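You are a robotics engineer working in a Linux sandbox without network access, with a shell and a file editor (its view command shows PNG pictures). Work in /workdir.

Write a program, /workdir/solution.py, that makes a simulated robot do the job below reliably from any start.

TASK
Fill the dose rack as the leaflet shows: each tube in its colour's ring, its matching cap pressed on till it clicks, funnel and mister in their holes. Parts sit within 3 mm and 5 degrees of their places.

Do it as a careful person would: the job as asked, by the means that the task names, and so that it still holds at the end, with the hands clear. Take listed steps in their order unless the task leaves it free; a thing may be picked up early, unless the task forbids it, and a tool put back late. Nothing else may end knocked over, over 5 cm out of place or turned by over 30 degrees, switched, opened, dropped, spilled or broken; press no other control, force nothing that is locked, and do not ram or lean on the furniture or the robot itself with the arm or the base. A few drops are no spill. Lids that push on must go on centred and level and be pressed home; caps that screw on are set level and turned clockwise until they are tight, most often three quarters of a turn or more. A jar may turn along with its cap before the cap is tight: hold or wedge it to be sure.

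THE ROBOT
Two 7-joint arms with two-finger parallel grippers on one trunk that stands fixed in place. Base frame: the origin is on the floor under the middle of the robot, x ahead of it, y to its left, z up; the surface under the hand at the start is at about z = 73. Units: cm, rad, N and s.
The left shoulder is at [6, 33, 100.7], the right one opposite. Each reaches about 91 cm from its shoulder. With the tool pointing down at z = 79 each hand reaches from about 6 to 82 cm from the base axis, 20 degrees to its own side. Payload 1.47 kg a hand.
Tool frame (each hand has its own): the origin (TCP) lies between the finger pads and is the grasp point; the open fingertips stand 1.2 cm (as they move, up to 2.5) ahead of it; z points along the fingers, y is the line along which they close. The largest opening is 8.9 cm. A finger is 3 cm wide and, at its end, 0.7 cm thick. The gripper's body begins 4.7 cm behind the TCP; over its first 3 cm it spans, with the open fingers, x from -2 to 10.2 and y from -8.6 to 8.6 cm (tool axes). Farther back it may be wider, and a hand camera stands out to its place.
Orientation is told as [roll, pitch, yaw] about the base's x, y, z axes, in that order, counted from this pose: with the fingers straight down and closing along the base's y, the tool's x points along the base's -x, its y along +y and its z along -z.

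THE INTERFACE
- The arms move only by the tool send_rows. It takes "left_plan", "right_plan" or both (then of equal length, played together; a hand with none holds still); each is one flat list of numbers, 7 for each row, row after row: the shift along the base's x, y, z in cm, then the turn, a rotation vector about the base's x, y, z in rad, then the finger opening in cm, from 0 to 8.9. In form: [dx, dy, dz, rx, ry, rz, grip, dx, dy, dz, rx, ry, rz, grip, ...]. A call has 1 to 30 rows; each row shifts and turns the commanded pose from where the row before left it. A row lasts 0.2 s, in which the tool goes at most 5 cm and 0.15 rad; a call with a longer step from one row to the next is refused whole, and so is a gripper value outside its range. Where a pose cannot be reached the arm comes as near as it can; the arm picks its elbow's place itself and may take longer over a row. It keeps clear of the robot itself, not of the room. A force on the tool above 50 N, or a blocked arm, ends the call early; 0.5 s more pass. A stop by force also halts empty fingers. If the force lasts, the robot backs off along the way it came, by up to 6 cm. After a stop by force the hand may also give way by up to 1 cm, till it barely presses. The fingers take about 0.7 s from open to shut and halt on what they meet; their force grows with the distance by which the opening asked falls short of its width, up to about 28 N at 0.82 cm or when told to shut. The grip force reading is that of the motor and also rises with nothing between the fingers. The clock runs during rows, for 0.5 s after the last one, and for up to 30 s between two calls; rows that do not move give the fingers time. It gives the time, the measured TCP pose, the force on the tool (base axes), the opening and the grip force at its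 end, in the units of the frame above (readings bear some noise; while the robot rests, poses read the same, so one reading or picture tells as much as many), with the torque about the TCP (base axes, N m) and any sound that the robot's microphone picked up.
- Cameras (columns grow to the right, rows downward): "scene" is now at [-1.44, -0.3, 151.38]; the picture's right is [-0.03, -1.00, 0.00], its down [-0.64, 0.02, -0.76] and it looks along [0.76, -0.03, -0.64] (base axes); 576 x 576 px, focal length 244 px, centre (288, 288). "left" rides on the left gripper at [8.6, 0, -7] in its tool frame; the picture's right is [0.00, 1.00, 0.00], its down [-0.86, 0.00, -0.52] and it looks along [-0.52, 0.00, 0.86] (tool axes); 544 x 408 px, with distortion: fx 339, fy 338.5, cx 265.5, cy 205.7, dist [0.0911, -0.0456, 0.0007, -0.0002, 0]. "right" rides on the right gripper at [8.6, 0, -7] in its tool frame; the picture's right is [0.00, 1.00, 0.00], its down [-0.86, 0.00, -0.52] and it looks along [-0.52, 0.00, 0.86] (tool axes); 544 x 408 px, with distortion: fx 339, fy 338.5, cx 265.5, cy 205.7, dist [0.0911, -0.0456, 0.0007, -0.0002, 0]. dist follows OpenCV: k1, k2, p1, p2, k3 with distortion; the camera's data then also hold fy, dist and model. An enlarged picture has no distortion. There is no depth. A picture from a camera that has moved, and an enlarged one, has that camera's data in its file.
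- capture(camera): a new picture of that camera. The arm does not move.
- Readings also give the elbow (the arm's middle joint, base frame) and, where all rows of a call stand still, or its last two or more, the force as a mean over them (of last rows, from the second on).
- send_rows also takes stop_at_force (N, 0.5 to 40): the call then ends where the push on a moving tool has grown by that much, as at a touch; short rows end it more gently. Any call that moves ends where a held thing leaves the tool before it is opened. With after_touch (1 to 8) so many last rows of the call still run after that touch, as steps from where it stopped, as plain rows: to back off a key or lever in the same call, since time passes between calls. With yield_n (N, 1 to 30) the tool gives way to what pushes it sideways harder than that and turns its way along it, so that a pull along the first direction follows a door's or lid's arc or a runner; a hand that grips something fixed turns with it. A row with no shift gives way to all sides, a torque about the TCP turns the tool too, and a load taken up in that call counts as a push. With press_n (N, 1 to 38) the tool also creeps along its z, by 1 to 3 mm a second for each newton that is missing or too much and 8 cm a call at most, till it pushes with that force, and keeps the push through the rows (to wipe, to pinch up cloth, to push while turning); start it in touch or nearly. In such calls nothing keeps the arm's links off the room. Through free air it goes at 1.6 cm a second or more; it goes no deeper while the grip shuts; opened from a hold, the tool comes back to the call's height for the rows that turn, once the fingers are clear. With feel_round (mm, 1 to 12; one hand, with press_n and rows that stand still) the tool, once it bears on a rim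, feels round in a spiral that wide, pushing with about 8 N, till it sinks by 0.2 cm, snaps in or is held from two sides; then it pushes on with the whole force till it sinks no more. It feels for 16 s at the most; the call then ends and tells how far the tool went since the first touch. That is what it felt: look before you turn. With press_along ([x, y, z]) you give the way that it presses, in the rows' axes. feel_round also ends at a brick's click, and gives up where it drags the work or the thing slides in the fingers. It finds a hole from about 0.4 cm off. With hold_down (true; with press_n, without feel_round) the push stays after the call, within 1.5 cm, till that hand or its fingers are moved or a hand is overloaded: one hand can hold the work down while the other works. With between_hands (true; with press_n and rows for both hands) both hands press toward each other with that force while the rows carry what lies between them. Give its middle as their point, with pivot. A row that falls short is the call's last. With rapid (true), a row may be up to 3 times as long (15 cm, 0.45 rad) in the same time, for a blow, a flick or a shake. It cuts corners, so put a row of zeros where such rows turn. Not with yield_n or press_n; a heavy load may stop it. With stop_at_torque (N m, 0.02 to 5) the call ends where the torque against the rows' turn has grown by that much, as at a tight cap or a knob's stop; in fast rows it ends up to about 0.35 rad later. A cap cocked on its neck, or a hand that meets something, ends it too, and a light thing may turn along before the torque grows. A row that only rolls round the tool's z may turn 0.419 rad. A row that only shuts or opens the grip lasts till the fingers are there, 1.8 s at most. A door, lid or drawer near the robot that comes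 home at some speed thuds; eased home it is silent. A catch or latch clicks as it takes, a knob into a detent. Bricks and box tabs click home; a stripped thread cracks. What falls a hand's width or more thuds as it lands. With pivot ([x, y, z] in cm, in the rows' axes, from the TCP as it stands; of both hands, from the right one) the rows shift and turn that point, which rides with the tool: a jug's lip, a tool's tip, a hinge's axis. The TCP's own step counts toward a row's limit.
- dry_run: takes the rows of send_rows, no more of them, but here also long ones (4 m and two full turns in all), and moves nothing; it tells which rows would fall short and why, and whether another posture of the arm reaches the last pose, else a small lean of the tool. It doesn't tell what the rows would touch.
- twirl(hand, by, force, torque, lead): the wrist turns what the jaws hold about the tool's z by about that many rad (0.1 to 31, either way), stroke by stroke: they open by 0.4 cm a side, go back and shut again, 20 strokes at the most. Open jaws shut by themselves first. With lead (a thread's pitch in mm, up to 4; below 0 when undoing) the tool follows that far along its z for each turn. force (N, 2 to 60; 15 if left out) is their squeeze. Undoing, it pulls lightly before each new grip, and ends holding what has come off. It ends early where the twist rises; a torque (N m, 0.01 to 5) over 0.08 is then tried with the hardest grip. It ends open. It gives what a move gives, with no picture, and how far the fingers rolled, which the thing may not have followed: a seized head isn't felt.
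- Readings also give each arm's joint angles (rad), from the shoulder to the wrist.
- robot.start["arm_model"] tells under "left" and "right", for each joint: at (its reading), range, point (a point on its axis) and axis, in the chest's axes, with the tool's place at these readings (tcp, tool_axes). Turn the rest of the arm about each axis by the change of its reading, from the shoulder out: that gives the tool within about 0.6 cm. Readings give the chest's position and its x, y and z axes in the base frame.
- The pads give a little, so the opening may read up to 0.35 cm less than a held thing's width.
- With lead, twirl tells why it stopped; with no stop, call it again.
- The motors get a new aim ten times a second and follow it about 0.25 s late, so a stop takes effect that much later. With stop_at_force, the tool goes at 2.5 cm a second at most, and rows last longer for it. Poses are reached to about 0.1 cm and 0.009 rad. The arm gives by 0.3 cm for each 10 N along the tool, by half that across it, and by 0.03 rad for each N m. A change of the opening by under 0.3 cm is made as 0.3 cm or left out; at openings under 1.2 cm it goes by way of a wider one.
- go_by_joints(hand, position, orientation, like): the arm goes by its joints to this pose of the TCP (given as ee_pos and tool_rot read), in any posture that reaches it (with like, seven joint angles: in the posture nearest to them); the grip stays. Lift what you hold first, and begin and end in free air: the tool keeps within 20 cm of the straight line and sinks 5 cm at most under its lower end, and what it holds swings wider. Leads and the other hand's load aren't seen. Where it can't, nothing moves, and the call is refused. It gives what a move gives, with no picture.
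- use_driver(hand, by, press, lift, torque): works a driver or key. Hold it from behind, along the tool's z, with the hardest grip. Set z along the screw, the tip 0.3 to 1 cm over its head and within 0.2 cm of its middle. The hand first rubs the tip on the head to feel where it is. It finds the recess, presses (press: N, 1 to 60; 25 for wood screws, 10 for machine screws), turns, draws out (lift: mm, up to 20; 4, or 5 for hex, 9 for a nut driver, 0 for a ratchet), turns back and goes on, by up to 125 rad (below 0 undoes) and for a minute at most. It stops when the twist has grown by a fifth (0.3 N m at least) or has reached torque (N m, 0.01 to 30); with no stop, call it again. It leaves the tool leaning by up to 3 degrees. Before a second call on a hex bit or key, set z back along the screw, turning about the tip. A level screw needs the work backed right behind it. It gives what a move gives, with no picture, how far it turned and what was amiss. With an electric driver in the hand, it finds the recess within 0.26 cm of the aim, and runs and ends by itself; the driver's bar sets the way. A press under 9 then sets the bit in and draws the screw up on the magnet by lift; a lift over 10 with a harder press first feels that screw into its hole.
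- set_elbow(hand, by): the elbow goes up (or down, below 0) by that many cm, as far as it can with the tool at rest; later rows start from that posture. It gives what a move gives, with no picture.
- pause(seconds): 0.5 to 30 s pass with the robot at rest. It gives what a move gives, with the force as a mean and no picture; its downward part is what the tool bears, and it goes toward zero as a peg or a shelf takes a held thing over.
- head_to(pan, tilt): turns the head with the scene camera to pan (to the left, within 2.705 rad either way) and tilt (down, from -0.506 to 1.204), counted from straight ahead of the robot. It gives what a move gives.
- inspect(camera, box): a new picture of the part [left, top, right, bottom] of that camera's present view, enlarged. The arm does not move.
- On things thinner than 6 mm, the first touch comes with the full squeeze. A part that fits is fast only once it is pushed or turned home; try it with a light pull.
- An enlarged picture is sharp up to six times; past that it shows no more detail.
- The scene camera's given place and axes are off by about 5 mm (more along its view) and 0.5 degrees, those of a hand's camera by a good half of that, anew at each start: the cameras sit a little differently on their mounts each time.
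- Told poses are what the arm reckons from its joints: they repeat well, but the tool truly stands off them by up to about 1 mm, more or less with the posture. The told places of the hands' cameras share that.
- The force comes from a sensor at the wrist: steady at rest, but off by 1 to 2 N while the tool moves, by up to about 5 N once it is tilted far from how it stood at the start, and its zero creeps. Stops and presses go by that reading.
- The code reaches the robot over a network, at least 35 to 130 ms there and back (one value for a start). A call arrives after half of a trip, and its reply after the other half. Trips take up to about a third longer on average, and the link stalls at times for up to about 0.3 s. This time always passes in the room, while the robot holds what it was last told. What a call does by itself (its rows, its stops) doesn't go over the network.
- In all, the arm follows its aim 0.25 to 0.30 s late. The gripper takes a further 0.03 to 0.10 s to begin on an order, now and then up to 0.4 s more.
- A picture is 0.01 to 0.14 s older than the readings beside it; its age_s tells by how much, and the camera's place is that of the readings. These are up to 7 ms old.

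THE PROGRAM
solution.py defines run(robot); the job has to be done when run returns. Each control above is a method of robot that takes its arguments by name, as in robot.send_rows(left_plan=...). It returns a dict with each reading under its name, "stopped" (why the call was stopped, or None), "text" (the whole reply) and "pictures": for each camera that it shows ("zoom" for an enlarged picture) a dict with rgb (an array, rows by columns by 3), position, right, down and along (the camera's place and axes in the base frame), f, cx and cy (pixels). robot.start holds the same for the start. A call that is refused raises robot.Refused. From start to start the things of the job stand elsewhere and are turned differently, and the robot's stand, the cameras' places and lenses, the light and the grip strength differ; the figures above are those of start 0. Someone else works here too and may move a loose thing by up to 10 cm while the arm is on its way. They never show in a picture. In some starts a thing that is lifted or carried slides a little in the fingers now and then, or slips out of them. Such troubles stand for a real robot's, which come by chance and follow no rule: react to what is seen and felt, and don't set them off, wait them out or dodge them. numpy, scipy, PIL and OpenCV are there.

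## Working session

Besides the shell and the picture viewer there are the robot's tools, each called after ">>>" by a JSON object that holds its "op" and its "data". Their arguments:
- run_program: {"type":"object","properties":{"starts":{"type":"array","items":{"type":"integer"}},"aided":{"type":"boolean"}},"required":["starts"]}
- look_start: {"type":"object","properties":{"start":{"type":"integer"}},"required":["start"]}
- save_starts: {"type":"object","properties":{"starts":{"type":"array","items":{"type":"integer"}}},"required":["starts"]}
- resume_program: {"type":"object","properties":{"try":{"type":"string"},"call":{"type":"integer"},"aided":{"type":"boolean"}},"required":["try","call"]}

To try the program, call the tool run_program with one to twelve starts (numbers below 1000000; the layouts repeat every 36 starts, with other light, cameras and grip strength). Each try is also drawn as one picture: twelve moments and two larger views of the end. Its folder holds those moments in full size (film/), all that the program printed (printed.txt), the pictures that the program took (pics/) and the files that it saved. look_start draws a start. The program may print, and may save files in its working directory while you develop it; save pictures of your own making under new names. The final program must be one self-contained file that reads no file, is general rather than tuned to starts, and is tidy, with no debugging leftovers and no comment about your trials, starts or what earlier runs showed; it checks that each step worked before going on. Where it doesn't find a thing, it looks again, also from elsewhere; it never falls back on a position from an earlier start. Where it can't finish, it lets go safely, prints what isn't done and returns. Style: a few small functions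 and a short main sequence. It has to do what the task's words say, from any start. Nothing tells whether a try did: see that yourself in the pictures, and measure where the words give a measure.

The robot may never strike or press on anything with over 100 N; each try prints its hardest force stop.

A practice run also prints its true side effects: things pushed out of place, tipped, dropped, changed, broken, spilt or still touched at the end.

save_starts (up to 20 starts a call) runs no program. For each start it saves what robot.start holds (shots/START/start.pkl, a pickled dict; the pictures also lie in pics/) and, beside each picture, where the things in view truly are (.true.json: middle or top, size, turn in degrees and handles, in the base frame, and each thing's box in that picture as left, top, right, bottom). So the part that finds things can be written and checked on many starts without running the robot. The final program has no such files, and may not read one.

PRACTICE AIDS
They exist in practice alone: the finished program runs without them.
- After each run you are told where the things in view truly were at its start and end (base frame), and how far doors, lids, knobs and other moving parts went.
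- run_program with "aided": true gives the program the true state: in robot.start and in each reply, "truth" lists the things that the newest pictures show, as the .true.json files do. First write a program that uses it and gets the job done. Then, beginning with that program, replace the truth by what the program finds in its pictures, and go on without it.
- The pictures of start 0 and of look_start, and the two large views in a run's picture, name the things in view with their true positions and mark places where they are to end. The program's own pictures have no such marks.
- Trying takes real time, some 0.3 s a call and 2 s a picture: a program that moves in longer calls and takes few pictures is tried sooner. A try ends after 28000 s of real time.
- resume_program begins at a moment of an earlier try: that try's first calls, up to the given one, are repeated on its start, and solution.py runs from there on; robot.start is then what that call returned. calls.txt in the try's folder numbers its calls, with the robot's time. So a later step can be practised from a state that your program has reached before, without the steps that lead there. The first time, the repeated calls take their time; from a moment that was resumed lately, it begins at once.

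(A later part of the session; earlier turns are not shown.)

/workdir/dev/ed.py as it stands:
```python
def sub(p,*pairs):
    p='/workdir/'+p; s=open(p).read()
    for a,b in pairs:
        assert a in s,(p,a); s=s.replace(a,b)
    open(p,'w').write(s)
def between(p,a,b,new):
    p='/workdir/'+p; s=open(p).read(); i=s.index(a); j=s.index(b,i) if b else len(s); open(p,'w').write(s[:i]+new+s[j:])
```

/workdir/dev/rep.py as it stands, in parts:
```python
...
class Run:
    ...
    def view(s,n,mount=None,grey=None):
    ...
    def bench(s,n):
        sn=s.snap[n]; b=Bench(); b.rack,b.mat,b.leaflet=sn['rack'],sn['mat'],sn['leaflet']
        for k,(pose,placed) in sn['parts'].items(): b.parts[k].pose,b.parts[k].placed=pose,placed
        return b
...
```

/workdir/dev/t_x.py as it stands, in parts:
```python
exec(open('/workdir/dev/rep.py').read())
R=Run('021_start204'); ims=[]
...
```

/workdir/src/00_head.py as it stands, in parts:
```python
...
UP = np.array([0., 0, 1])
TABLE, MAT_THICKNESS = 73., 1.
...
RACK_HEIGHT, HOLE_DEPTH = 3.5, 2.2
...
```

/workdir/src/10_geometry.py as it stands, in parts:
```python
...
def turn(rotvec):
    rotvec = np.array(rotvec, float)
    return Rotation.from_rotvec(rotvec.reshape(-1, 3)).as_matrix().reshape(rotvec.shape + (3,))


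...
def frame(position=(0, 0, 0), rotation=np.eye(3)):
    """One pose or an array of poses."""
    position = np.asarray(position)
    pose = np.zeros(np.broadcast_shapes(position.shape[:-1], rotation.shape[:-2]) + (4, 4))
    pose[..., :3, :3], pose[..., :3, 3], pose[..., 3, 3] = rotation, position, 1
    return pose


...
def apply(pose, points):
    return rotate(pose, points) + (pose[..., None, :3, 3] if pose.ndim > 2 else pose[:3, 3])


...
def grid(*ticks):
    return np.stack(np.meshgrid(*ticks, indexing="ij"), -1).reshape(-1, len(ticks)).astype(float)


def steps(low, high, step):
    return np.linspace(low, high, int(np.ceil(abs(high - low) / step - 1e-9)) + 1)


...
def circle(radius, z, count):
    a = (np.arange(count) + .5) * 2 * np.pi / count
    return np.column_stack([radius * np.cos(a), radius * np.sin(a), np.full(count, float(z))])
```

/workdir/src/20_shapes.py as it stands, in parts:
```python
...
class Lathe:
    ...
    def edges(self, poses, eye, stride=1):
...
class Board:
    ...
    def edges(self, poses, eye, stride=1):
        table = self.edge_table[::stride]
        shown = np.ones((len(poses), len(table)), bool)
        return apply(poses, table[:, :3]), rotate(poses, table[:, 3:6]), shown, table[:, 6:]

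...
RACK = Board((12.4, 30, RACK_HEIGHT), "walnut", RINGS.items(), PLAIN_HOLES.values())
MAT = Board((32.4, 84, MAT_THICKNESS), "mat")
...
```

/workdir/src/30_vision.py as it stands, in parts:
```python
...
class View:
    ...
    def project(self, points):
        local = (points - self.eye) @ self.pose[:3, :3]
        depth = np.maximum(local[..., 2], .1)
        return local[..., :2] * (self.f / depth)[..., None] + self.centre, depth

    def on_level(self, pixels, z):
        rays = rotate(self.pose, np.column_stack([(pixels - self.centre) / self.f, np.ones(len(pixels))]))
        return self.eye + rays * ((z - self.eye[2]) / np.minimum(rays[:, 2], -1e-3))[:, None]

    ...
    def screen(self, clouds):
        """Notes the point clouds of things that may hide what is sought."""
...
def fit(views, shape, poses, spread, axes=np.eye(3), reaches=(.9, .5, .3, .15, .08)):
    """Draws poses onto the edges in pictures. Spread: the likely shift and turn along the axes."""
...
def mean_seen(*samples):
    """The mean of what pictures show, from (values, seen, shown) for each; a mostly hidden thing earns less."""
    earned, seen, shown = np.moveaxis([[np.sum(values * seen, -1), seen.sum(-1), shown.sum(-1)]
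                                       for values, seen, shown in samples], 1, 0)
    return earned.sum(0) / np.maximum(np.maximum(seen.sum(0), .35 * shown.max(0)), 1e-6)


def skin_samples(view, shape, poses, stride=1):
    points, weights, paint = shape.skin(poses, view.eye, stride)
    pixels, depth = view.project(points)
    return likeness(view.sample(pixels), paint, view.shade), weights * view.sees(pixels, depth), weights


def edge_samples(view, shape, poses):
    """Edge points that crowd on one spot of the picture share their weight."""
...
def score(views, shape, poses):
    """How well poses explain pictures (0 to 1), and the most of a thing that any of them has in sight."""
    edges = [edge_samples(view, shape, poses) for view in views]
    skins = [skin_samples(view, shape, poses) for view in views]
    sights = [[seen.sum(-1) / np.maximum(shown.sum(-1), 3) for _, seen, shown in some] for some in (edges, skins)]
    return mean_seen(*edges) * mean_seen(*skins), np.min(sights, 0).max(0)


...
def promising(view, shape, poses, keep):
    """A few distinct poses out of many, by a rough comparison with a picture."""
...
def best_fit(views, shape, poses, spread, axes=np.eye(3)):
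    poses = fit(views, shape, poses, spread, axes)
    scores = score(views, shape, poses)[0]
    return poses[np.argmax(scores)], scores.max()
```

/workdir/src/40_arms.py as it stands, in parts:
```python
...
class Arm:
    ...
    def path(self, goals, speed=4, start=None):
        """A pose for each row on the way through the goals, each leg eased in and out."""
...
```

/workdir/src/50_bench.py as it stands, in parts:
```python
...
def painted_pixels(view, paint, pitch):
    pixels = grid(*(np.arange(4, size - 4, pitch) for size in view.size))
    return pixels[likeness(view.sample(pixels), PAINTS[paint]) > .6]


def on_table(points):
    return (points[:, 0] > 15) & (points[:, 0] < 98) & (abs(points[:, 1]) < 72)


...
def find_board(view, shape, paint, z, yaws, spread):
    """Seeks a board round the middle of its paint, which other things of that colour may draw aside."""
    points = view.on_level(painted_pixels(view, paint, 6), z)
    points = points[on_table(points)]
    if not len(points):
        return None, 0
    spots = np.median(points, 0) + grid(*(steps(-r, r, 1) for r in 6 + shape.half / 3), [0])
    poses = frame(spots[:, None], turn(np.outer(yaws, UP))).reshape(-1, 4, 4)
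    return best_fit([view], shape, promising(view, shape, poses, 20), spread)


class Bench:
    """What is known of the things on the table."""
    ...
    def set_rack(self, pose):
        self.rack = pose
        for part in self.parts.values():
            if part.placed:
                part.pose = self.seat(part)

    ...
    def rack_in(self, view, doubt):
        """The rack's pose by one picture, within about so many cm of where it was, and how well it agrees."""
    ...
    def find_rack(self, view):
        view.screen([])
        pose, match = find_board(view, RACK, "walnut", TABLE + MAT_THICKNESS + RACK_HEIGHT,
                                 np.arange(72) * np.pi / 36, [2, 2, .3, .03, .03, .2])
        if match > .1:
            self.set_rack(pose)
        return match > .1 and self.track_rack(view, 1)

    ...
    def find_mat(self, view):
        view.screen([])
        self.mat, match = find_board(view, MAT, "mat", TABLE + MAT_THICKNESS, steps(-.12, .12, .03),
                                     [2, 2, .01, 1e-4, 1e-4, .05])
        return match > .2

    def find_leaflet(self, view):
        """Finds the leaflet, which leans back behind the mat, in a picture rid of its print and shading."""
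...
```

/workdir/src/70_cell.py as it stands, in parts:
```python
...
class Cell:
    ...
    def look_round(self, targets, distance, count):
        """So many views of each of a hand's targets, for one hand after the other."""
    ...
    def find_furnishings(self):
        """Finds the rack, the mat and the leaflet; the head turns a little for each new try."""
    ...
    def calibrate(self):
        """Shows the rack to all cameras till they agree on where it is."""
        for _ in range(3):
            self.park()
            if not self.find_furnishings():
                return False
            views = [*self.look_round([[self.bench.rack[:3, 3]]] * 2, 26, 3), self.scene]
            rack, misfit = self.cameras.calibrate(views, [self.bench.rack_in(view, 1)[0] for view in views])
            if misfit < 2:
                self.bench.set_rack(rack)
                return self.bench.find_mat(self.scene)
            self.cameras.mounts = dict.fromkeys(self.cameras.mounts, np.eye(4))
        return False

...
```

View /workdir/mine/m.png

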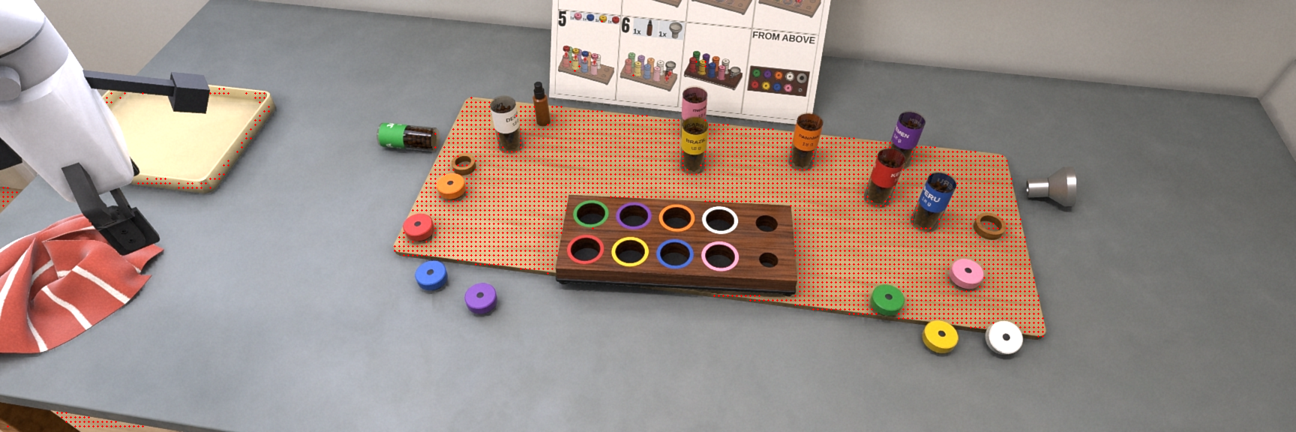

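```bash
cd /workdir; cat > /tmp/t.py <<'E'
exec(open('/workdir/dev/rep.py').read())
import sys
for d in sorted(glob.glob('runs/02[2-4]*')):
    R=Run(os.path.basename(d))
    n=min(R.snap)
    v=R.view(n); v.screen([])
    pts=v.on_level(painted_pixels(v,'mat',6),74); pts=pts[on_table(pts)]
    P,m=find_board(v,MAT,'mat',TABLE+MAT_THICKNESS,steps(-.12,.12,.03),[2,2,.01,1e-4,1e-4,.05])
    e=edge_samples(v,MAT,P[None]); s=skin_samples(v,MAT,P[None])
    print(d[5:],len(pts),np.median(pts,0)[:2],P[:2,3],'yaw %.3f'%np.arctan2(P[1,0],P[0,0]),'%.2f'%m,mean_seen(e),mean_seen(s))
R=Run('024_start258'); v=R.view(7); v.screen([])
P,m=find_board(v,MAT,'mat',TABLE+MAT_THICKNESS,steps(-.12,.12,.03),[2,2,.01,1e-4,1e-4,.05])
im=(np.clip(v.rgb,0,1.6)/1.6*255).astype(np.uint8).copy()
for p in v.project(MAT.edges(P[None],v.eye)[0][0])[0]: cv2.circle(im,tuple(int(x) for x in p),2,(255,0,0),-1)
Image.fromarray(im).resize((im.shape[1]*3//4,im.shape[0]*3//4)).save('mine/m.png')
E
python /tmp/t.py
```

```text
022_start216 3808 [63.87 -0.94] [66.77 -8.15] yaw -0.004 0.40 [0.57] [0.69]
022_start225 4176 [58.72 -3.84] [61.53 -7.56] yaw -0.007 0.44 [0.6] [0.72]
022_start226 4462 [61.24 -3.28] [ 62.22 -13.08] yaw 0.001 0.38 [0.5] [0.76]
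022_start227 4060 [58.    3.89] [60.6   2.18] yaw -0.007 0.51 [0.72] [0.7]
022_start230 3930 [60.8  -1.11] [62.29 -7.02] yaw 0.009 0.40 [0.58] [0.69]
022_start231 4384 [59.3   4.85] [61.61 -2.44] yaw -0.000 0.38 [0.54] [0.71]
022_start233 3852 [65.77  2.45] [67.57 -3.77] yaw 0.002 0.35 [0.43] [0.82]
022_start239 4030 [59.78  3.75] [62.17  2.41] yaw -0.003 0.40 [0.53] [0.76]
023_start235 4283 [59.17  8.48] [61.64  2.65] yaw 0.014 0.34 [0.49] [0.7]
023_start240 4784 [59.3  -4.78] [60.63 -7.75] yaw -0.012 0.27 [0.32] [0.85]
023_start245 3896 [64.81 -5.71] [ 67.68 -12.37] yaw -0.003 0.40 [0.53] [0.75]
023_start246 4103 [58.33  3.18] [61.65  2.14] yaw -0.006 0.42 [0.56] [0.75]
023_start247 3950 [66.78 -2.07] [69.53 -7.62] yaw 0.011 0.44 [0.67] [0.66]
023_start248 3764 [62.1   1.19] [66.52 -2.25] yaw 0.008 0.40 [0.53] [0.74]
023_start250 3809 [64.67 -0.62] [65.28 -7.51] yaw 0.002 0.41 [0.6] [0.67]
023_start251 4335 [57.45 -3.94] [ 59.72 -11.4 ] yaw 0.007 0.33 [0.41] [0.8]
024_start253 3914 [64.2   9.24] [66.04  3.8 ] yaw -0.006 0.37 [0.51] [0.74]
024_start255 4252 [58.06  1.53] [60.53 -2.49] yaw 0.002 0.39 [0.47] [0.81]
024_start257 4104 [59.59  1.34] [61.9   2.18] yaw 0.011 0.41 [0.54] [0.76]
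024_start258 3501 [65.58 -1.73] [66.1   1.84] yaw -0.039 0.16 [0.23] [0.71]
024_start265 3702 [62.92 -4.39] [65.18 -8.53] yaw -0.000 0.28 [0.39] [0.71]
024_start272 4060 [58.25  2.5 ] [60.84  2.7 ] yaw 0.008 0.51 [0.71] [0.71]
024_start273 4493 [59.02 -6.81] [ 61.44 -13.24] yaw -0.002 0.36 [0.52] [0.68]
024_start277 3982 [57.8   1.71] [60.44  2.91] yaw 0.000 0.46 [0.62] [0.75]
024_start280 3507 [64.1  16.43] [65.43  8.29] yaw 0.009 0.39 [0.57] [0.67]
024_start285 4291 [59.84  2.89] [60.2  -2.55] yaw -0.000 0.38 [0.49] [0.77]
```

View /workdir/mine/m.png

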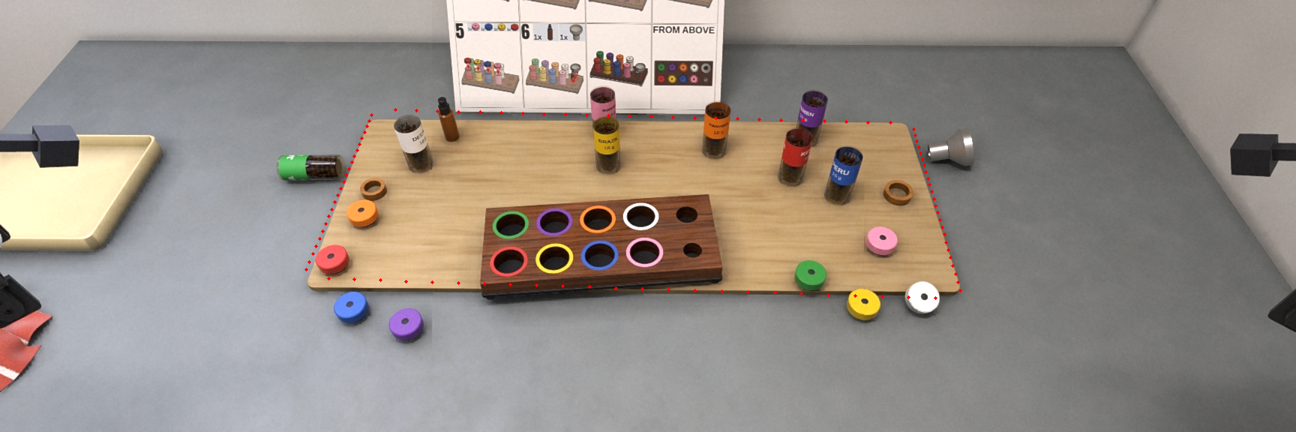

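```bash
cd /workdir; cat > dev/t_mat.py <<'E'
exec(open('/workdir/dev/rep.py').read())
import sys,time
SP=[2,2,.01,1e-4,1e-4,.05]
def cands(view):
    z=TABLE+MAT_THICKNESS; shape=MAT
    points = view.on_level(painted_pixels(view, 'mat', 6), z)
    points = points[on_table(points)]
    spots = np.median(points, 0) + grid(*(steps(-r, r, 1) for r in 6 + shape.half / 3), [0])
    poses = frame(spots[:, None], turn(np.outer(steps(-.12,.12,.03), UP))).reshape(-1, 4, 4)
    return promising(view, shape, poses, 20)
def yaw(P): return np.arctan2(P[1,0],P[0,0])
for d in sorted(glob.glob('runs/0[12]*')):
    try:
        R=Run(os.path.basename(d))
        ns=[n for n in sorted(R.snap) if R.snap[n]['camera']=='scene'][:2]
    except Exception as e: continue
    out=[]
    for n in ns:
        v=R.view(n); v.screen([])
        c=cands(v)
        P,m=best_fit([v],MAT,c,SP)
        c2=fit([v],MAT,c,SP,reaches=(4,3,2,1.3))
        P2,m2=best_fit([v],MAT,c2,SP)
        c3=fit([v],MAT,c2,SP); sc=score([v],MAT,c3)[0]
        out.append('%.2f->%.2f (%2d good) d%.1f y%.3f'%(m,m2,(sc>.9*sc.max()).sum(),np.linalg.norm(P[:3,3]-P2[:3,3]),yaw(P2)))
    print(d[5:],' | '.join(out),flush=True)
E
python dev/t_mat.py
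```

```text
010_start10 0.37->0.37 (18 good) d0.0 y0.005 | 0.49->0.49 (19 good) d0.0 y-0.001
010_start3 0.45->0.45 (16 good) d0.0 y0.004 | 0.58->0.58 (17 good) d0.0 y0.003
010_start9 0.38->0.37 ( 9 good) d0.1 y0.006 | 0.38->0.38 (14 good) d0.1 y0.006
011_start3 0.45->0.45 (16 good) d0.0 y0.004 | 0.46->0.47 (17 good) d0.0 y0.001
011_start6 0.32->0.32 ( 6 good) d0.0 y-0.003 | 0.49->0.49 ( 6 good) d0.0 y0.003
013_start1 0.40->0.40 (17 good) d0.0 y0.004 | 0.47->0.47 (17 good) d0.0 y0.001
013_start20 0.50->0.50 (19 good) d0.0 y0.008 | 0.52->0.52 (17 good) d0.0 y0.002
013_start25 0.40->0.37 (15 good) d0.4 y0.018 | 0.58->0.58 (13 good) d0.0 y0.006
013_start5 0.40->0.35 (20 good) d0.6 y0.001 | 0.50->0.50 (18 good) d0.0 y-0.000
014_start20 0.50->0.49 (17 good) d0.0 y0.009 | 0.52->0.52 (17 good) d0.0 y0.002
014_start21 0.54->0.54 (13 good) d0.0 y-0.004 | 0.54->0.54 (14 good) d0.0 y0.002
014_start25 0.39->0.38 (15 good) d0.5 y0.018 | 0.57->0.57 (13 good) d0.0 y0.006
014_start33 0.52->0.52 (16 good) d0.0 y-0.004 | 0.59->0.59 (16 good) d0.0 y-0.002
015_start110 0.50->0.50 ( 4 good) d0.0 y-0.006 | 0.51->0.51 ( 4 good) d0.0 y0.002
015_start112 0.39->0.39 ( 9 good) d0.0 y-0.004 | 0.48->0.48 (10 good) d0.0 y0.001
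015_start115 0.41->0.41 (16 good) d0.0 y-0.002 | 0.44->0.44 (17 good) d0.0 y0.002
015_start116 0.49->0.49 ( 8 good) d0.0 y-0.004 | 0.54->0.54 ( 8 good) d0.0 y0.001
015_start120 0.36->0.36 ( 3 good) d0.0 y0.002 | 0.52->0.52 ( 4 good) d0.0 y0.002
015_start121 0.38->0.38 (16 good) d0.0 y-0.009 | 0.51->0.51 (16 good) d0.0 y-0.004
015_start124 0.30->0.30 (11 good) d0.0 y-0.006 | 0.51->0.51 (14 good) d0.0 y-0.002
015_start126 0.41->0.41 ( 8 good) d0.0 y-0.004 | 0.54->0.54 ( 9 good) d0.0 y0.003
018_start157 0.42->0.42 (18 good) d0.0 y0.005 | 0.53->0.53 (13 good) d0.0 y0.004
018_start163 0.55->0.55 (14 good) d0.0 y-0.001 | 0.56->0.56 (17 good) d0.0 y-0.001
018_start166 0.36->0.35 (18 good) d0.1 y0.004 | 0.51->0.51 (18 good) d0.0 y0.003
018_start170 0.51->0.51 (17 good) d0.0 y0.017 | 0.62->0.62 (16 good) d0.0 y-0.001
018_start171 0.38->0.36 (17 good) d0.1 y0.004 | 0.52->0.52 (17 good) d0.0 y-0.001
018_start172 0.37->0.37 (20 good) d0.0 y0.002 | 0.50->0.50 (20 good) d0.0 y-0.002
018_start174 0.42->0.41 (19 good) d0.9 y0.001 | 0.53->0.53 (20 good) d0.0 y0.003
018_start175 0.25->0.26 (18 good) d0.2 y-0.018 | 0.42->0.42 (18 good) d0.0 y-0.003
019_start200 0.38->0.38 (17 good) d0.0 y-0.002 | 0.50->0.50 (20 good) d0.0 y0.000
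019_start201 0.21->0.30 ( 9 good) d3.4 y-0.002 | 0.45->0.45 (10 good) d0.0 y-0.004
020_start202 0.44->0.44 (19 good) d0.0 y0.013 | 0.60->0.60 (18 good) d0.0 y-0.000
020_start203 0.47->0.47 (19 good) d0.0 y-0.006 | 0.53->0.53 (19 good) d0.0 y-0.003
021_start203 0.48->0.48 (17 good) d0.0 y-0.006 | 0.54->0.54 (18 good) d0.0 y-0.003
021_start204 0.25->0.36 ( 4 good) d3.9 y0.000 | 0.48->0.48 ( 6 good) d0.0 y0.001
022_start216 0.40->0.37 (18 good) d0.3 y-0.001 | 0.47->0.47 (17 good) d0.0 y-0.002
022_start225 0.44->0.44 (14 good) d0.0 y-0.006 | 0.49->0.50 (13 good) d0.0 y-0.001
022_start226 0.38->0.38 (20 good) d0.0 y0.001 | 0.46->0.46 (19 good) d0.0 y0.002
022_start227 0.51->0.51 (18 good) d0.0 y-0.007 | 0.54->0.54 (20 good) d0.0 y0.006
022_start230 0.40->0.40 (18 good) d0.0 y0.009 | 0.51->0.51 (18 good) d0.0 y-0.001
022_start231 0.38->0.39 ( 9 good) d0.1 y-0.002 | 0.43->0.43 (14 good) d0.0 y0.001
022_start233 0.35->0.35 (20 good) d0.1 y0.003 | 0.46->0.46 (15 good) d0.0 y-0.003
022_start239 0.40->0.40 (17 good) d0.0 y-0.003 | 0.52->0.51 (18 good) d0.0 y0.001
023_start235 0.34->0.31 (16 good) d0.3 y0.021 | 0.53->0.53 (11 good) d0.0 y0.003
023_start240 0.27->0.38 ( 4 good) d4.4 y-0.012 | 0.27->0.49 ( 2 good) d4.5 y-0.001
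023_start245 0.40->0.40 (19 good) d0.0 y-0.003 | 0.43->0.43 ( 9 good) d0.0 y0.001
023_start246 0.42->0.35 (17 good) d0.2 y0.001 | 0.56->0.56 (17 good) d0.0 y0.001
023_start247 0.44->0.44 (18 good) d0.0 y0.011 | 0.46->0.46 (18 good) d0.0 y0.001
023_start248 0.40->0.34 (18 good) d0.6 y0.008 | 0.51->0.51 (18 good) d0.0 y0.002
023_start250 0.41->0.41 ( 7 good) d0.0 y0.002 | 0.43->0.43 ( 5 good) d0.0 y-0.001
023_start251 0.33->0.33 (19 good) d0.0 y0.007 | 0.45->0.45 (20 good) d0.0 y0.001
024_start253 0.37->0.37 (16 good) d0.0 y-0.006 | 0.37->0.37 (16 good) d0.0 y-0.006
024_start255 0.39->0.39 (17 good) d0.0 y0.002 | 0.60->0.60 (17 good) d0.0 y0.003
024_start257 0.41->0.36 (18 good) d0.5 y0.010 | 0.52->0.52 (19 good) d0.1 y0.001
024_start258 0.16->0.30 ( 5 good) d1.0 y-0.009 | 0.30->0.30 ( 6 good) d0.0 y-0.008
024_start265 0.28->0.28 (15 good) d0.0 y0.000 | 0.54->0.54 (16 good) d0.0 y0.005
024_start272 0.51->0.51 (19 good) d0.0 y0.008 | 0.51->0.50 (19 good) d0.0 y0.001
024_start273 0.36->0.31 (13 good) d0.1 y-0.001 | 0.54->0.54 (10 good) d0.0 y0.002
024_start277 0.46->0.46 (14 good) d0.0 y0.000 | 0.56->0.55 (16 good) d0.0 y0.002
024_start280 0.39->0.39 (20 good) d0.0 y0.009 | 0.48->0.48 (19 good) d0.0 y0.002
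024_start285 0.38->0.37 (16 good) d0.0 y0.001 | 0.58->0.58 (15 good) d0.0 y-0.002
```

```bash
cd /workdir; cat > /tmp/t.py <<'E'
src=open('/workdir/dev/t_mat.py').read().split("for d in sorted")[0]; exec(src)
V={'a':(SP,(4,3,2,1.3)),'b':([4,4,.01,1e-4,1e-4,.1],(4,3,2,1.3)),'c':([4,4,.01,1e-4,1e-4,.1],(8,6,4,3,2,1.3)),'d':([6,6,.01,1e-4,1e-4,.1],(8,8,4,4,2,2,1.3)),'e':([6,6,.01,1e-4,1e-4,.1],(12,8,6,4,3,2,1.3))}
res={k:[] for k in V}
for d in sorted(glob.glob('runs/0[12]*')):
    try:
        R=Run(os.path.basename(d))
        ns=[n for n in sorted(R.snap) if R.snap[n]['camera']=='scene'][:2]
    except Exception as e: continue
    for n in ns:
        v=R.view(n); v.screen([])
        c=cands(v); o={}
        for k,(sp,re_) in V.items():
            c3=fit([v],MAT,fit([v],MAT,c,sp,reaches=re_),SP); sc=score([v],MAT,c3)[0]
            o[k]=(c3,sc)
        best=max(o.values(),key=lambda t:t[1].max()); B=best[0][np.argmax(best[1])]
        for k,(c3,sc) in o.items():
            dd=np.linalg.norm(apply(c3,MAT.hull)-apply(B,MAT.hull),axis=-1).max(1)
            res[k].append(((dd<1.2).sum(),dd[np.argmax(sc)],sc.max()))
for k,r in res.items():
    r=np.array(r); print(k,'good',np.sort(r[:,0])[:12],'err',np.sort(r[:,1])[-4:],'score',np.sort(r[:,2])[:4])
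E
python /tmp/t.py
```

```text
a good [2. 3. 4. 4. 4. 4. 4. 5. 5. 6. 6. 6.] err [0.01 0.01 0.02 0.08] score [0.26 0.28 0.3  0.3 ]
b good [2. 3. 4. 4. 4. 4. 4. 5. 5. 6. 6. 6.] err [0.02 0.02 0.02 0.05] score [0.25 0.28 0.3  0.3 ]
c good [ 9. 10. 10. 11. 12. 12. 12. 12. 13. 13. 13. 13.] err [0.02 0.04 0.05 0.1 ] score [0.25 0.28 0.3  0.3 ]
d good [10. 10. 10. 12. 12. 13. 13. 13. 13. 14. 15. 15.] err [0.02 0.02 0.02 0.03] score [0.25 0.28 0.3  0.3 ]
e good [10. 10. 13. 16. 16. 16. 17. 17. 17. 17. 17. 17.] err [0.02 0.02 0.03 0.46] score [0.25 0.28 0.3  0.3 ]
```

```bash
cd /workdir; cat > /tmp/t.py <<'E'
exec(open('/workdir/dev/rep.py').read())
SP=[2, 2, .3, .03, .03, .2]
def cands(view,keep):
    z=TABLE+MAT_THICKNESS+RACK_HEIGHT; shape=RACK
    points = view.on_level(painted_pixels(view, 'walnut', 6), z)
    points = points[on_table(points)]
    spots = np.median(points, 0) + grid(*(steps(-r, r, 1) for r in 6 + shape.half / 3), [0])
    poses = frame(spots[:, None], turn(np.outer(np.arange(72) * np.pi / 36, UP))).reshape(-1, 4, 4)
    return np.median(points,0),promising(view, shape, poses, keep)
V={'0':(),'a':(1.3,),'b':(2,1.3),'c':(3,2,1.3)}
res={k:[] for k in V}; offs=[]
for d in sorted(glob.glob('runs/0[12]*')):
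    try:
        R=Run(os.path.basename(d))
        ns=[n for n in sorted(R.snap) if R.snap[n]['camera']=='scene'][:1]
    except Exception as e: continue
    for n in ns:
        v=R.view(n); v.screen([])
        med,c=cands(v,20); o={}
        for k,re_ in V.items():
            c3=fit([v],RACK,fit([v],RACK,c,SP,reaches=re_),SP); sc=score([v],RACK,c3)[0]
            o[k]=(c3,sc)
        best=max(o.values(),key=lambda t:t[1].max()); B=best[0][np.argmax(best[1])]
        offs.append(med[:2]-B[:2,3])
        for k,(c3,sc) in o.items():
            dd=np.linalg.norm(apply(c3,RACK.hull)-apply(B,RACK.hull),axis=-1).max(1)
            res[k].append(((dd<1).sum(),dd[np.argmax(sc)],sc.max()))
for k,r in res.items():
    r=np.array(r); print(k,'good',np.sort(r[:,0])[:12],'err',np.sort(r[:,1])[-4:],'score',np.sort(r[:,2])[:4])
print(np.sort(offs,0)[[0,1,2,-3,-2,-1]])
E
python /tmp/t.py
```

```text
0 good [10. 11. 11. 11. 11. 11. 11. 11. 12. 12. 12. 12.] err [0.03 0.04 0.04 0.06] score [0.91 0.92 0.92 0.92]
a good [12. 12. 12. 13. 13. 13. 13. 14. 14. 14. 14. 14.] err [0.01 0.02 0.03 0.04] score [0.91 0.92 0.92 0.92]
b good [13. 14. 14. 14. 15. 15. 15. 15. 15. 15. 15. 16.] err [0.04 0.04 0.05 0.1 ] score [0.91 0.92 0.92 0.92]
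c good [16. 16. 16. 16. 16. 17. 17. 17. 17. 17. 18. 18.] err [0.03 0.04 0.04 0.04] score [0.91 0.91 0.92 0.92]
[[-3.38 -3.33]
 [-3.32 -3.28]
 [-3.2  -3.26]
 [ 2.44  0.58]
 [ 2.52  0.66]
 [ 2.93  2.37]]
```

```bash
cd /workdir; cat > /tmp/e.py <<'E'
exec(open('/workdir/dev/ed.py').read())
sub('src/50_bench.py',
("""    return best_fit([view], shape, promising(view, shape, poses, 20), spread)
""","""    reaches = shape.half.max() / np.array([5, 5, 10, 10, 20, 30])
    return best_fit([view], shape, fit([view], shape, promising(view, shape, poses, 20), spread, reaches=reaches), spread)
"""),
("""    return best_fit([view], shape, fit([view], shape, promising(view, shape, poses, 20), spread, reaches=reaches), spread)
""","""    poses = fit([view], shape, promising(view, shape, poses, 20), spread, reaches=reaches)
    return best_fit([view], shape, poses, spread)
"""),
("""[2, 2, .01, 1e-4, 1e-4, .05])
        return match > .2""","""[6, 6, .01, 1e-4, 1e-4, .1])
        return match > .15"""))
sub('src/70_cell.py',
("""            if not self.find_furnishings():
                return False
            views = [*self.look_round([[self.bench.rack[:3, 3]]] * 2, 26, 3), self.scene]
            rack, misfit = self.cameras.calibrate(views, [self.bench.rack_in(view, 1)[0] for view in views])
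            if misfit < 2:
                self.bench.set_rack(rack)
                return self.bench.find_mat(self.scene)
""","""            if not self.find_furnishings():
                continue
            views = [*self.look_round([[self.bench.rack[:3, 3]]] * 2, 26, 3), self.scene]
            rack, misfit = self.cameras.calibrate(views, [self.bench.rack_in(view, 1)[0] for view in views])
            if misfit < 2 and self.bench.find_mat(self.scene):
                self.bench.set_rack(rack)
                return True
"""))
E
python /tmp/e.py; cat dev/build.sh; cat dev/vis.py | head; cat > /tmp/t.py <<'E'
exec(open('/workdir/dev/rep.py').read())
r=[]
for d in sorted(glob.glob('runs/0[12]*')):
    try:
        R=Run(os.path.basename(d))
        ns=[n for n in sorted(R.snap) if R.snap[n]['camera']=='scene'][:2]
    except Exception as e: continue
    o=[]
    for n in ns:
        v=R.view(n); b=Bench(); ok=b.find_rack(v) and b.find_mat(v)
        b.find_leaflet(v)
        o.append((ok,b.rack[:2,3],b.mat[:2,3],b.leaflet[:2,3]-b.mat[:2,3]))
    print(d[5:],[x[0] for x in o],o[1][1]-o[0][1],o[1][2]-o[0][2],o[0][3],o[1][3])
E
python /tmp/t.py
```

```text
#!/bin/sh
# dev/build.sh [final] : concatenates src into solution.py
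cd /workdir; cat src/*.py > solution.py; [ "$1" = final ] || cat ${TAIL:-dev/tail.py} >> solution.py
python -c "import ast;ast.parse(open('/workdir/solution.py').read())" && wc -l solution.py
import glob,json,sys,time
from PIL import Image
sys.path.insert(0,'/workdir/dev')
from data import truth,surveys
for f in sorted(glob.glob('/workdir/src/*.py')): exec(compile(open(f).read(),f,'exec'))
def loadpic(f):
    p=json.load(open(f[:-4]+'.json')); im=np.array(Image.open(f).convert('RGB'))
    if 'dist' in p:
        K=np.array([[p['f'],0,p['cx']-.5],[0,p['fy'],p['cy']-.5],[0,0,1]]); K2=K.copy(); K2[1,1]=p['f']
        im=cv2.undistort(im,K,np.array(p['dist'],float),None,K2)
010_start10 [np.True_, np.True_] [0.55 0.45] [-0.06  1.  ] [25.47  7.81] [25.46  7.13]
010_start3 [np.True_, np.True_] [0.54 0.38] [-0.58  1.05] [23.68  4.91] [25.8   4.31]
010_start9 [np.True_, np.True_] [ 0. -0.] [0.04 0.  ] [26.26  1.62] [26.2   2.73]
011_start3 [np.True_, np.True_] [0.56 0.36] [-0.7   1.19] [23.69  4.91] [25.77  4.12]
011_start6 [np.True_, np.True_] [0.39 0.14] [ 1.05 -0.2 ] [26.18  7.47] [26.23  8.06]
013_start1 [np.True_, np.True_] [-0.77  0.83] [-1.98  1.48] [25.3   7.37] [25.28  6.99]
013_start20 [np.True_, np.True_] [-0.12 -0.02] [-0.26  0.05] [25.32  7.14] [25.3   6.98]
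013_start25 [np.True_, np.True_] [-0.24 -0.24] [-0.74  0.25] [25.46  8.31] [25.18  7.19]
013_start5 [np.True_, np.True_] [-0.02 -0.9 ] [-0.58 -1.69] [26.03  6.16] [25.32  7.08]
014_start20 [np.True_, np.True_] [-0.13 -0.02] [-0.26  0.07] [25.33  7.14] [25.3   6.98]
014_start21 [np.True_, np.True_] [ 0.51 -0.22] [ 0.39 -0.23] [25.37  6.84] [25.28  7.05]
014_start25 [np.True_, np.True_] [-0.23 -0.23] [-0.73  0.26] [25.45  8.32] [25.18  7.2 ]
014_start33 [np.True_, np.True_] [0.46 0.42] [0.57 0.4 ] [25.21  6.91] [25.3   6.85]
015_start110 [np.True_, np.True_] [-0.16  0.18] [-0.33  0.21] [26.17  5.63] [26.07  5.85]
015_start112 [np.True_, np.True_] [ 0.13 -0.84] [-1.16 -1.46] [25.6   6.55] [25.36  7.76]
015_start115 [np.True_, np.True_] [-0.47  0.59] [-1.18  0.35] [25.24  6.6 ] [25.24  7.15]
015_start116 [np.True_, np.True_] [0.33 0.44] [0.23 0.5 ] [26.01 -0.09] [25.93  0.07]
015_start120 [np.True_, np.True_] [-0.27  0.74] [-0.53  0.67] [26.62  6.91] [26.1   7.27]
015_start121 [np.True_, np.True_] [ 0.64 -0.16] [-0.87 -0.85] [25.51  5.64] [25.38  6.98]
015_start124 [np.True_, np.True_] [-0.53 -0.3 ] [-2.29  0.63] [26.15  8.94] [25.27  6.98]
015_start126 [np.True_, np.True_] [-0.02 -0.17] [-0.81 -0.44] [25.54  8.1 ] [25.56  8.74]
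018_start157 [np.True_, np.True_] [1.69 0.35] [1.39 0.32] [25.22  7.17] [25.28  7.19]
018_start163 [np.True_, np.True_] [ 0.4  -1.18] [ 0.34 -1.37] [26.    0.67] [26.05  0.73]
018_start166 [np.True_, np.True_] [-0.41  0.11] [-0.06  0.54] [24.98  7.7 ] [25.18  7.18]
018_start170 [np.True_, np.True_] [0.3  0.03] [0.09 0.2 ] [25.25  7.49] [25.31  6.97]
018_start171 [np.True_, np.True_] [0.3  0.15] [-0.33  0.39] [25.26  7.63] [25.3   7.02]
018_start172 [np.True_, np.True_] [-0.4 -0.3] [-1.86 -1.08] [26.01  9.88] [25.93 10.67]
018_start174 [np.True_, np.True_] [-0.47 -1.15] [ 0.01 -0.93] [25.15  7.37] [25.28  7.08]
018_start175 [np.True_, np.True_] [ 0.1  -0.76] [ 1.4 -1.9] [26.04  5.69] [25.34  6.9 ]
019_start200 [np.True_, np.True_] [-0.34  0.84] [-0.02  1.21] [25.13  7.32] [25.25  7.03]
019_start201 [np.True_, np.True_] [-1.54  0.58] [-2.74  0.3 ] [25.58  5.92] [25.3   6.94]
020_start202 [np.True_, np.True_] [-0.45  0.34] [-0.21  0.8 ] [25.04  7.69] [25.24  7.  ]
020_start203 [np.True_, np.True_] [0.39 0.87] [0.46 1.06] [25.22  6.93] [25.28  6.85]
021_start203 [np.True_, np.True_] [0.4  0.89] [0.47 1.08] [25.22  6.93] [25.28  6.85]
021_start204 [np.True_, np.True_] [-0.22 -0.03] [-0.95 -0.21] [23.67  6.83] [25.29  6.99]
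022_start216 [np.True_, np.True_] [-0.42  0.71] [-0.88  0.72] [25.43  6.71] [25.33  7.01]
022_start225 [np.True_, np.True_] [-0.18  0.08] [-0.86  0.27] [25.88  1.13] [25.96  0.91]
022_start226 [np.True_, np.True_] [-0.18 -0.14] [-1.47  0.63] [25.59  7.49] [25.49  7.18]
022_start227 [np.True_, np.True_] [0.34 0.41] [0.15 0.42] [25.35  6.72] [25.2   7.12]
022_start230 [np.True_, np.True_] [-0.48 -0.15] [-1.57 -0.49] [25.28  7.26] [25.27  7.  ]
022_start231 [np.True_, np.True_] [-1.06  0.21] [-1.07  0.1 ] [26.27  6.01] [26.2   6.12]
022_start233 [np.True_, np.True_] [-0.07  0.34] [-1.8  1.4] [26.06  9.03] [25.88  7.04]
022_start239 [np.True_, np.True_] [-0.54  0.36] [-1.47  0.08] [25.28  7.03] [25.25  7.08]
023_start235 [np.True_, np.True_] [-0.31 -0.4 ] [-0.83 -0.48] [26.13  1.31] [26.08  0.84]
023_start240 [np.True_, np.True_] [-0.21 -0.43] [-0.03 -0.47] [25.28  6.8 ] [25.22  6.98]
023_start245 [np.True_, np.True_] [-1.25 -0.28] [-2.09 -0.07] [25.95 -1.82] [25.9  -1.66]
023_start246 [np.True_, np.True_] [-0.07  0.62] [-0.79  0.29] [25.4   6.33] [25.24  7.02]
023_start247 [np.True_, np.True_] [0.97 0.04] [1.   0.07] [25.15  7.28] [25.34  7.01]
023_start248 [np.True_, np.True_] [ 0.31 -0.56] [-0.24 -0.13] [25.69  7.34] [25.39  7.  ]
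023_start250 [np.True_, np.True_] [0.49 0.06] [0.32 0.13] [26.12  6.5 ] [26.19  6.37]
023_start251 [np.True_, np.True_] [-0.18 -0.16] [ 0.79 -0.81] [25.2   6.12] [25.23  6.79]
024_start253 [np.True_, np.True_] [0. 0.] [ 0.01 -0.  ] [25.62  7.11] [25.62  7.12]
024_start255 [np.True_, np.True_] [ 0.53 -0.06] [0.21 0.19] [26.21  4.28] [25.9   4.27]
024_start257 [np.True_, np.True_] [-0.34  0.42] [-0.68  0.29] [25.6   7.42] [25.28  7.12]
024_start258 [np.True_, np.True_] [-0.   -0.02] [-0.03 -0.02] [26.27  7.34] [26.26  7.39]
024_start265 [np.True_, np.True_] [-0.34  0.42] [0.4  0.97] [24.55  7.31] [25.21  7.19]
024_start272 [np.True_, np.True_] [-0.03 -0.21] [-0.21 -0.18] [25.25  7.16] [25.23  7.04]
024_start273 [np.True_, np.True_] [-0.04  0.8 ] [-0.61  0.77] [25.29  6.53] [25.25  7.06]
024_start277 [np.True_, np.True_] [ 0.55 -0.51] [ 0.24 -0.42] [25.4   7.36] [25.24  7.03]
024_start280 [np.True_, np.True_] [-0.12 -0.93] [ 0.12 -0.81] [25.74 11.11] [25.87 10.77]
024_start285 [np.True_, np.True_] [ 0.05 -0.15] [0.58 0.09] [25.18  7.36] [25.29  6.91]
```

```bash
cd /workdir; dev/build.sh; cat src/00_head.py src/80_trips.py
```

```text
1731 solution.py
"""Fills the dose rack in the leaflet's order: tubes, caps, mister and funnel.

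Things are found by fitting their outlines to pictures. Each trip of a hand is planned from a
fresh survey. A part that no grip can take straight to its place is set down and gripped anew.
Lengths are in cm, angles in rad, forces in N; poses are 4 x 4 matrices in the base frame.
"""
import re
from contextlib import suppress
from copy import copy
from dataclasses import dataclass, field, replace

import cv2
import numpy as np
from scipy.optimize import least_squares
from scipy.spatial import cKDTree
from scipy.spatial.transform import Rotation

UP = np.array([0., 0, 1])
TABLE, MAT_THICKNESS = 73., 1.
OVER_LOOSE, OVER_ALL = 83.5, 87.

FINGERS_DOWN = np.diag([-1., 1, -1])
SHOULDER = np.array([6, 33, 100.7])
PARK, PARK_JOINTS = np.array([32., 54, 102]), np.array([-.67, -.5, 0, 2.35, 0, 1.28])
WIDE, MOST_LEAN = 8.9, .98
GRASP_PLAY, RELEASE_PLAY, STROKE = 1.3, .8, 3.
GRIP_PITCHES = (10, 20, 30, 40, 50, 65, 75, 90, 105, 115, 130, 140, 150)    # degrees off a part's axis
MOST_TRIPS = 10

# Each search: where the hands look, ahead of the mat's middle and to their side, and the matches it accepts.
SEARCHES = [([(3, 24)], (.66, .58)), ([(-25, 18), (-3, 50), (12, 28), (0, 4)], (.5, .33))]
HAND_CAMERA = np.array([8.6, 0, -7])
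HAND_SIGHT = np.array([-.518, 0, .855])
MOUNT_SPREAD = {"scene": [.5, .5, 1, .009, .009, .009], "left": [.3, .3, .3, .005, .005, .005],
                "right": [.3, .3, .3, .005, .005, .005], "rack": [9, 9, 9, 1, 1, 1]}
ARM_WOBBLE = .05

BACK_ROW = ("white", "orange", "purple", "green")
FRONT_ROW = ("pink", "blue", "yellow", "red")
STAGES = [[f"{colour} {kind}" for colour in row]
          for row in (BACK_ROW, FRONT_ROW) for kind in ("tube", "cap")] + [["mister"], ["funnel"]]

# The rack's frame lies in the middle of its top face, with x toward the back row.
RACK_HEIGHT, HOLE_DEPTH = 3.5, 2.2
RINGS = {colour: (x, -5.5 + 5.7 * i)
         for x, row in ((3, BACK_ROW), (-3, FRONT_ROW)) for i, colour in enumerate(row)}
PLAIN_HOLES = {"mister": (-3.2, -11.6, 1.19), "funnel": (2.8, -11.6, 1.44)}

# Hue, its tolerance, least and most saturation, least and most brightness (the table has 1).
PAINTS = {
    "red": (3, 7, .5, 1, .5, 9), "orange": (23, 4, .56, 1, .85, 9),
    "yellow": (46, 5, .56, 1, .6, 9), "green": (116, 20, .33, 1, .35, 9),
    "blue": (224, 12, .35, 1, .4, 9), "purple": (278, 16, .33, 1, .35, 9),
    "pink": (346, 10, .26, .52, .65, 9), "white": (0, 180, 0, .2, .95, 9),
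    "amber": (22, 5, .4, 1, .35, 1.3), "black": (0, 180, 0, .45, 0, .6),
    "beans": (0, 180, 0, 1, 0, .55), "plug": (0, 180, 0, 1, 0, .55), "glass": (0, 180, 0, 1, 0, 9),
    "metal": (0, 180, 0, .3, .3, 9),
    "mirror": (0, 180, 0, .5, .3, 9), "walnut": (19, 5, .42, .75, .4, 1.1),
    "mat": (33, 4, .33, .55, .6, 9), "paper": (0, 180, 0, .2, 1.25, 9),
}
HAND_SHADE, GLOW = .4, (1.11, 1, .86)


# ---------------------------------------------------------------- handling

def holding(trip):
    return trip.arm.grip == 0 and abs(trip.arm.opening - 2 * trip.part.band[0]) < .4


def set_held(trip, pose, leeway):
    """Notes that the part in the hand is at this pose, save that the jaws centre it within some leeway."""
    grip = np.linalg.inv(pose) @ trip.arm.pose
    aside = grip[:2, 3] @ grip[:2, 1]
    trip.grip = shifted(grip, -aside * (abs(aside) > leeway) * grip[:3, 1])
    trip.arm.load = apply(np.linalg.inv(trip.grip), trip.part.shape.hull[::7])


def held_pose(trip):
    return trip.arm.pose @ np.linalg.inv(trip.grip)


def let_go(trip, play):
    trip.arm.set_grip(min(max(trip.arm.opening, 2 * trip.part.band[0]) + play, WIDE))
    trip.arm.load = np.empty((0, 3))


def descend(arm, goal, level, force):
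    """Goes over the goal at this level, then gently down to it; False if it touched something first."""
    arm.move(raised(goal, arm.points, level), speed=2)
    return arm.move(goal, speed=.5, stop_at_force=force)


def approach(cell, trip, opening):
    """Looks at the part from close by, and brings the fingers to it if all is as planned."""
    arm, part, bench = trip.arm, trip.part, cell.bench
    arm.grip = opening
    lookout = raised(trip.take @ frame([0, 0, -4]), arm.points, OVER_LOOSE)
    if not (cell.travel(arm, lookout) and bench.confirm(cell.look(arm), part)):
        return False
    takes = shifted(aimed(part.pose, trip.grip, trip.take), np.outer([0, .15, .3, .45], UP))
    points = gripper_points(opening - .3, fingertip(2 * part.band[0]))
    takes = takes[Space(bench, part).cramp(arm, takes, points) < np.inf]
    return len(takes) > 0 and descend(arm, takes[0], OVER_LOOSE, 5) and arm.is_at(takes[0], .4)


def roll(cell, trip):
    """Touches the top of a lying part and strokes across it; the next survey finds where it went."""
    arm = trip.arm
    if not approach(cell, trip, 0):
        return False
    touched = not arm.move(shifted(arm.pose, -1.5 * UP), speed=.25, stop_at_force=3)
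    if touched:
        arm.move(shifted(arm.pose, (trip.leave - trip.take)[:3, 3]), speed=.25, press_n=6, press_along=(-UP).tolist())
    arm.move(shifted(arm.pose, UP), speed=.25)
    cell.bench.forget([trip.part])
    return touched


def fetch(cell, trip):
    """Grips the part; False if it is not in the fingers."""
    arm, part = trip.arm, trip.part
    if not approach(cell, trip, 2 * part.band[0] + GRASP_PLAY):
        return False
    arm.set_grip(0)
    if not holding(trip):
        let_go(trip, GRASP_PLAY)
        cell.bench.forget([part])
        return False
    set_held(trip, part.pose, 0)
    return arm.move(shifted(arm.pose, cell.bench.sidestep(part.cloud)), speed=.5)


def measure_grip(view, trip):
    """Sees how the part sits in the fingers now; False if it is not made out."""
    shape, tool, pose = trip.part.shape, trip.arm.pose, held_pose(trip)
    axes = tool[:3, :3]
    view.screen([])
    steady, match = best_fit([view], shape, pose[None], [.3, .2, .15, .005, .01, .005], axes)
    slides = grid(steps(-1, 1, .5), [0], steps(-1, 2, .5), [0], steps(-.45, .45, .15), [0])
    poses = nudged(pose, slides @ np.kron(np.eye(2), axes.T), apply(tool, 1.5 * UP))
    slid, better = best_fit([view], shape, promising(view, shape, poses, 12), [.5, .2, .5, .01, .1, .01], axes)
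    pose, match = (slid, better) if better > match + .03 + .08 * distance(shape, steady, slid) else (steady, match)
    if match > .07:
        set_held(trip, pose, .22)
    return match > .07


def sight_seat(cell, trip):
    """Measures the held part and its place in one picture; gives that place, or None."""
    bench, part, view = cell.bench, trip.part, cell.look(trip.arm)
    if not measure_grip(view, trip):
        return None
    part.pose = held_pose(trip)
    rack, share = bench.rack_in(view, .12)
    if share < .4:
        return None
    tube = bench.tube_of(part)
    if tube is None:
        return rack @ part.slot
    view.screen(bench.clouds(tube) + view.fingers)
    poses = fit([view], tube.shape, (rack @ tube.slot)[None], [.06, .06, .01, .004, .004, .004], reaches=(.3, .15, .08))
    if agreement(view, tube.shape, poses)[0] < .3:
        return bench.forget([tube])
    return poses[0] @ np.linalg.inv(tube.slot) @ part.slot


def gap(trip, seat):
    """How far the held part still is from its seat, along the way in."""
    return (held_pose(trip)[:3, 3] - seat[:3, 3]) @ seat[:3, 2]


def over(trip, seat, height):
    """The tool's pose that holds the part so far out of its seat."""
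    return aimed(seat @ frame(height * UP), trip.grip, trip.leave)


def as_planned(trip, seat):
    """Whether the gripper will be where room for it was found, when the part is seated."""
    points = trip.arm.points[trip.arm.points[:, 2] > -11]
    return np.linalg.norm(apply(over(trip, seat, 0), points) - apply(trip.leave, points), axis=1).max() < 1


def press(trip, seat, force, **options):
    rows = np.tile([0, 0, 0, 0, 0, 0, trip.arm.grip], (8, 1))
    trip.arm.send(rows, press_n=force, press_along=(-seat[:3, 2]).tolist(), **options)


def push_in(trip, seat):
    """Lowers the held part into its seat by feel, and presses a cap till it clicks; True if it is home."""
    arm, part = trip.arm, trip.part
    arm.sounds = ""
    arm.move(over(trip, seat, part.sunk + .3), over(trip, seat, -.9), speed=.3, stop_at_force=4)
    if holding(trip) and abs(gap(trip, seat) - part.sunk) < .4:
        press(trip, seat, 8, feel_round=4)
    if holding(trip) and .3 < gap(trip, seat) < part.sunk - .3:
        press(trip, seat, 10)
    for force in (16, 27, 38):
        if not (holding(trip) and -.8 < gap(trip, seat) < .45):
            break
        if not part.is_cap:
            return True
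        press(trip, seat, force)
        if "snap" in arm.sounds:
            return True
    return "snap" in arm.sounds


def insert(cell, trip):
    """Brings the held part to its place, measuring from above and again from close by; True if it is home."""
    arm, part = trip.arm, trip.part
    if not cell.travel(arm, raised(trip.leave, arm.points, OVER_ALL)):
        return False
    seat = sight_seat(cell, trip)
    if seat is None or not as_planned(trip, seat) or not descend(arm, over(trip, seat, part.sunk + .6), OVER_ALL, 4):
        return False
    seat = sight_seat(cell, trip)
    if seat is None or not as_planned(trip, seat):
        return False
    if push_in(trip, seat):
        return True
    arm.move(shifted(arm.pose, (part.sunk + 1 - gap(trip, seat)) * seat[:3, 2]), speed=.5)
    return False


def set_down(cell, trip):
    """Sets the held part on the table, as gently as a touch."""
    arm = trip.arm
    if holding(trip) and cell.travel(arm, raised(trip.leave, arm.points, OVER_ALL)):
        measure_grip(cell.look(arm), trip)
    leave = aimed(trip.stop, trip.grip, trip.leave)
    if holding(trip) and descend(arm, shifted(leave, .6 * UP), OVER_ALL, 3):
        arm.move(shifted(arm.pose, -6 * UP), speed=.25, stop_at_force=3)
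    lost = not holding(trip)
    let_go(trip, GRASP_PLAY)
    trip.part.pose = cell.bench.settled(trip.part, held_pose(trip))
    if lost:
        cell.bench.forget([trip.part])


def deliver(cell, trip):
    """Takes the held part where the trip leads; plans anew if that fails, and last puts it back."""
    arm, part, bench = trip.arm, trip.part, cell.bench
    planned, back = trip, replace(trip, leave=trip.take, stop=part.pose)
    for attempts_left in (2, 1, 0):
        if trip.stop is not None:
            break
        if insert(cell, trip):
            part.placed, part.pose = True, bench.seat(part)
            let_go(trip, RELEASE_PLAY)
            return True
        back.grip, takes = trip.grip, [(arm, trip.grip[None], np.zeros(1), arm.pose[None])]
        trip = holding(trip) and attempts_left and Planner(bench, cell.arms, part).best(takes) or back
    set_down(cell, trip)
    return trip is planned


def work(cell, stages):
    """Makes trips till these stages are done. Parts for which there is no trip are sought afresh, once."""
    bench = cell.bench
    for _ in range(2):
        while cell.survey() and (trip := next_trip(bench, cell.arms, stages)):
            centre = trip.part.centre
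            trip.part.trips += 1
            if not (roll(cell, trip) if trip.rolls else fetch(cell, trip) and deliver(cell, trip)):
                trip.part.failures.append((centre, trip.take))
        if not bench.left_over(stages):
            break
        for part in bench.left_over(stages):
            bench.forget([part])
            part.failures.clear()


def run(robot):
    cell = Cell(robot)
    if cell.calibrate():
        for count in range(len(STAGES)):
            work(cell, STAGES[:count + 1])
    cell.park()
    names = [part.name for part in cell.bench.left_over(STAGES)]
    print("Not done: " + ", ".join(names) if names else "The rack is filled.")
```

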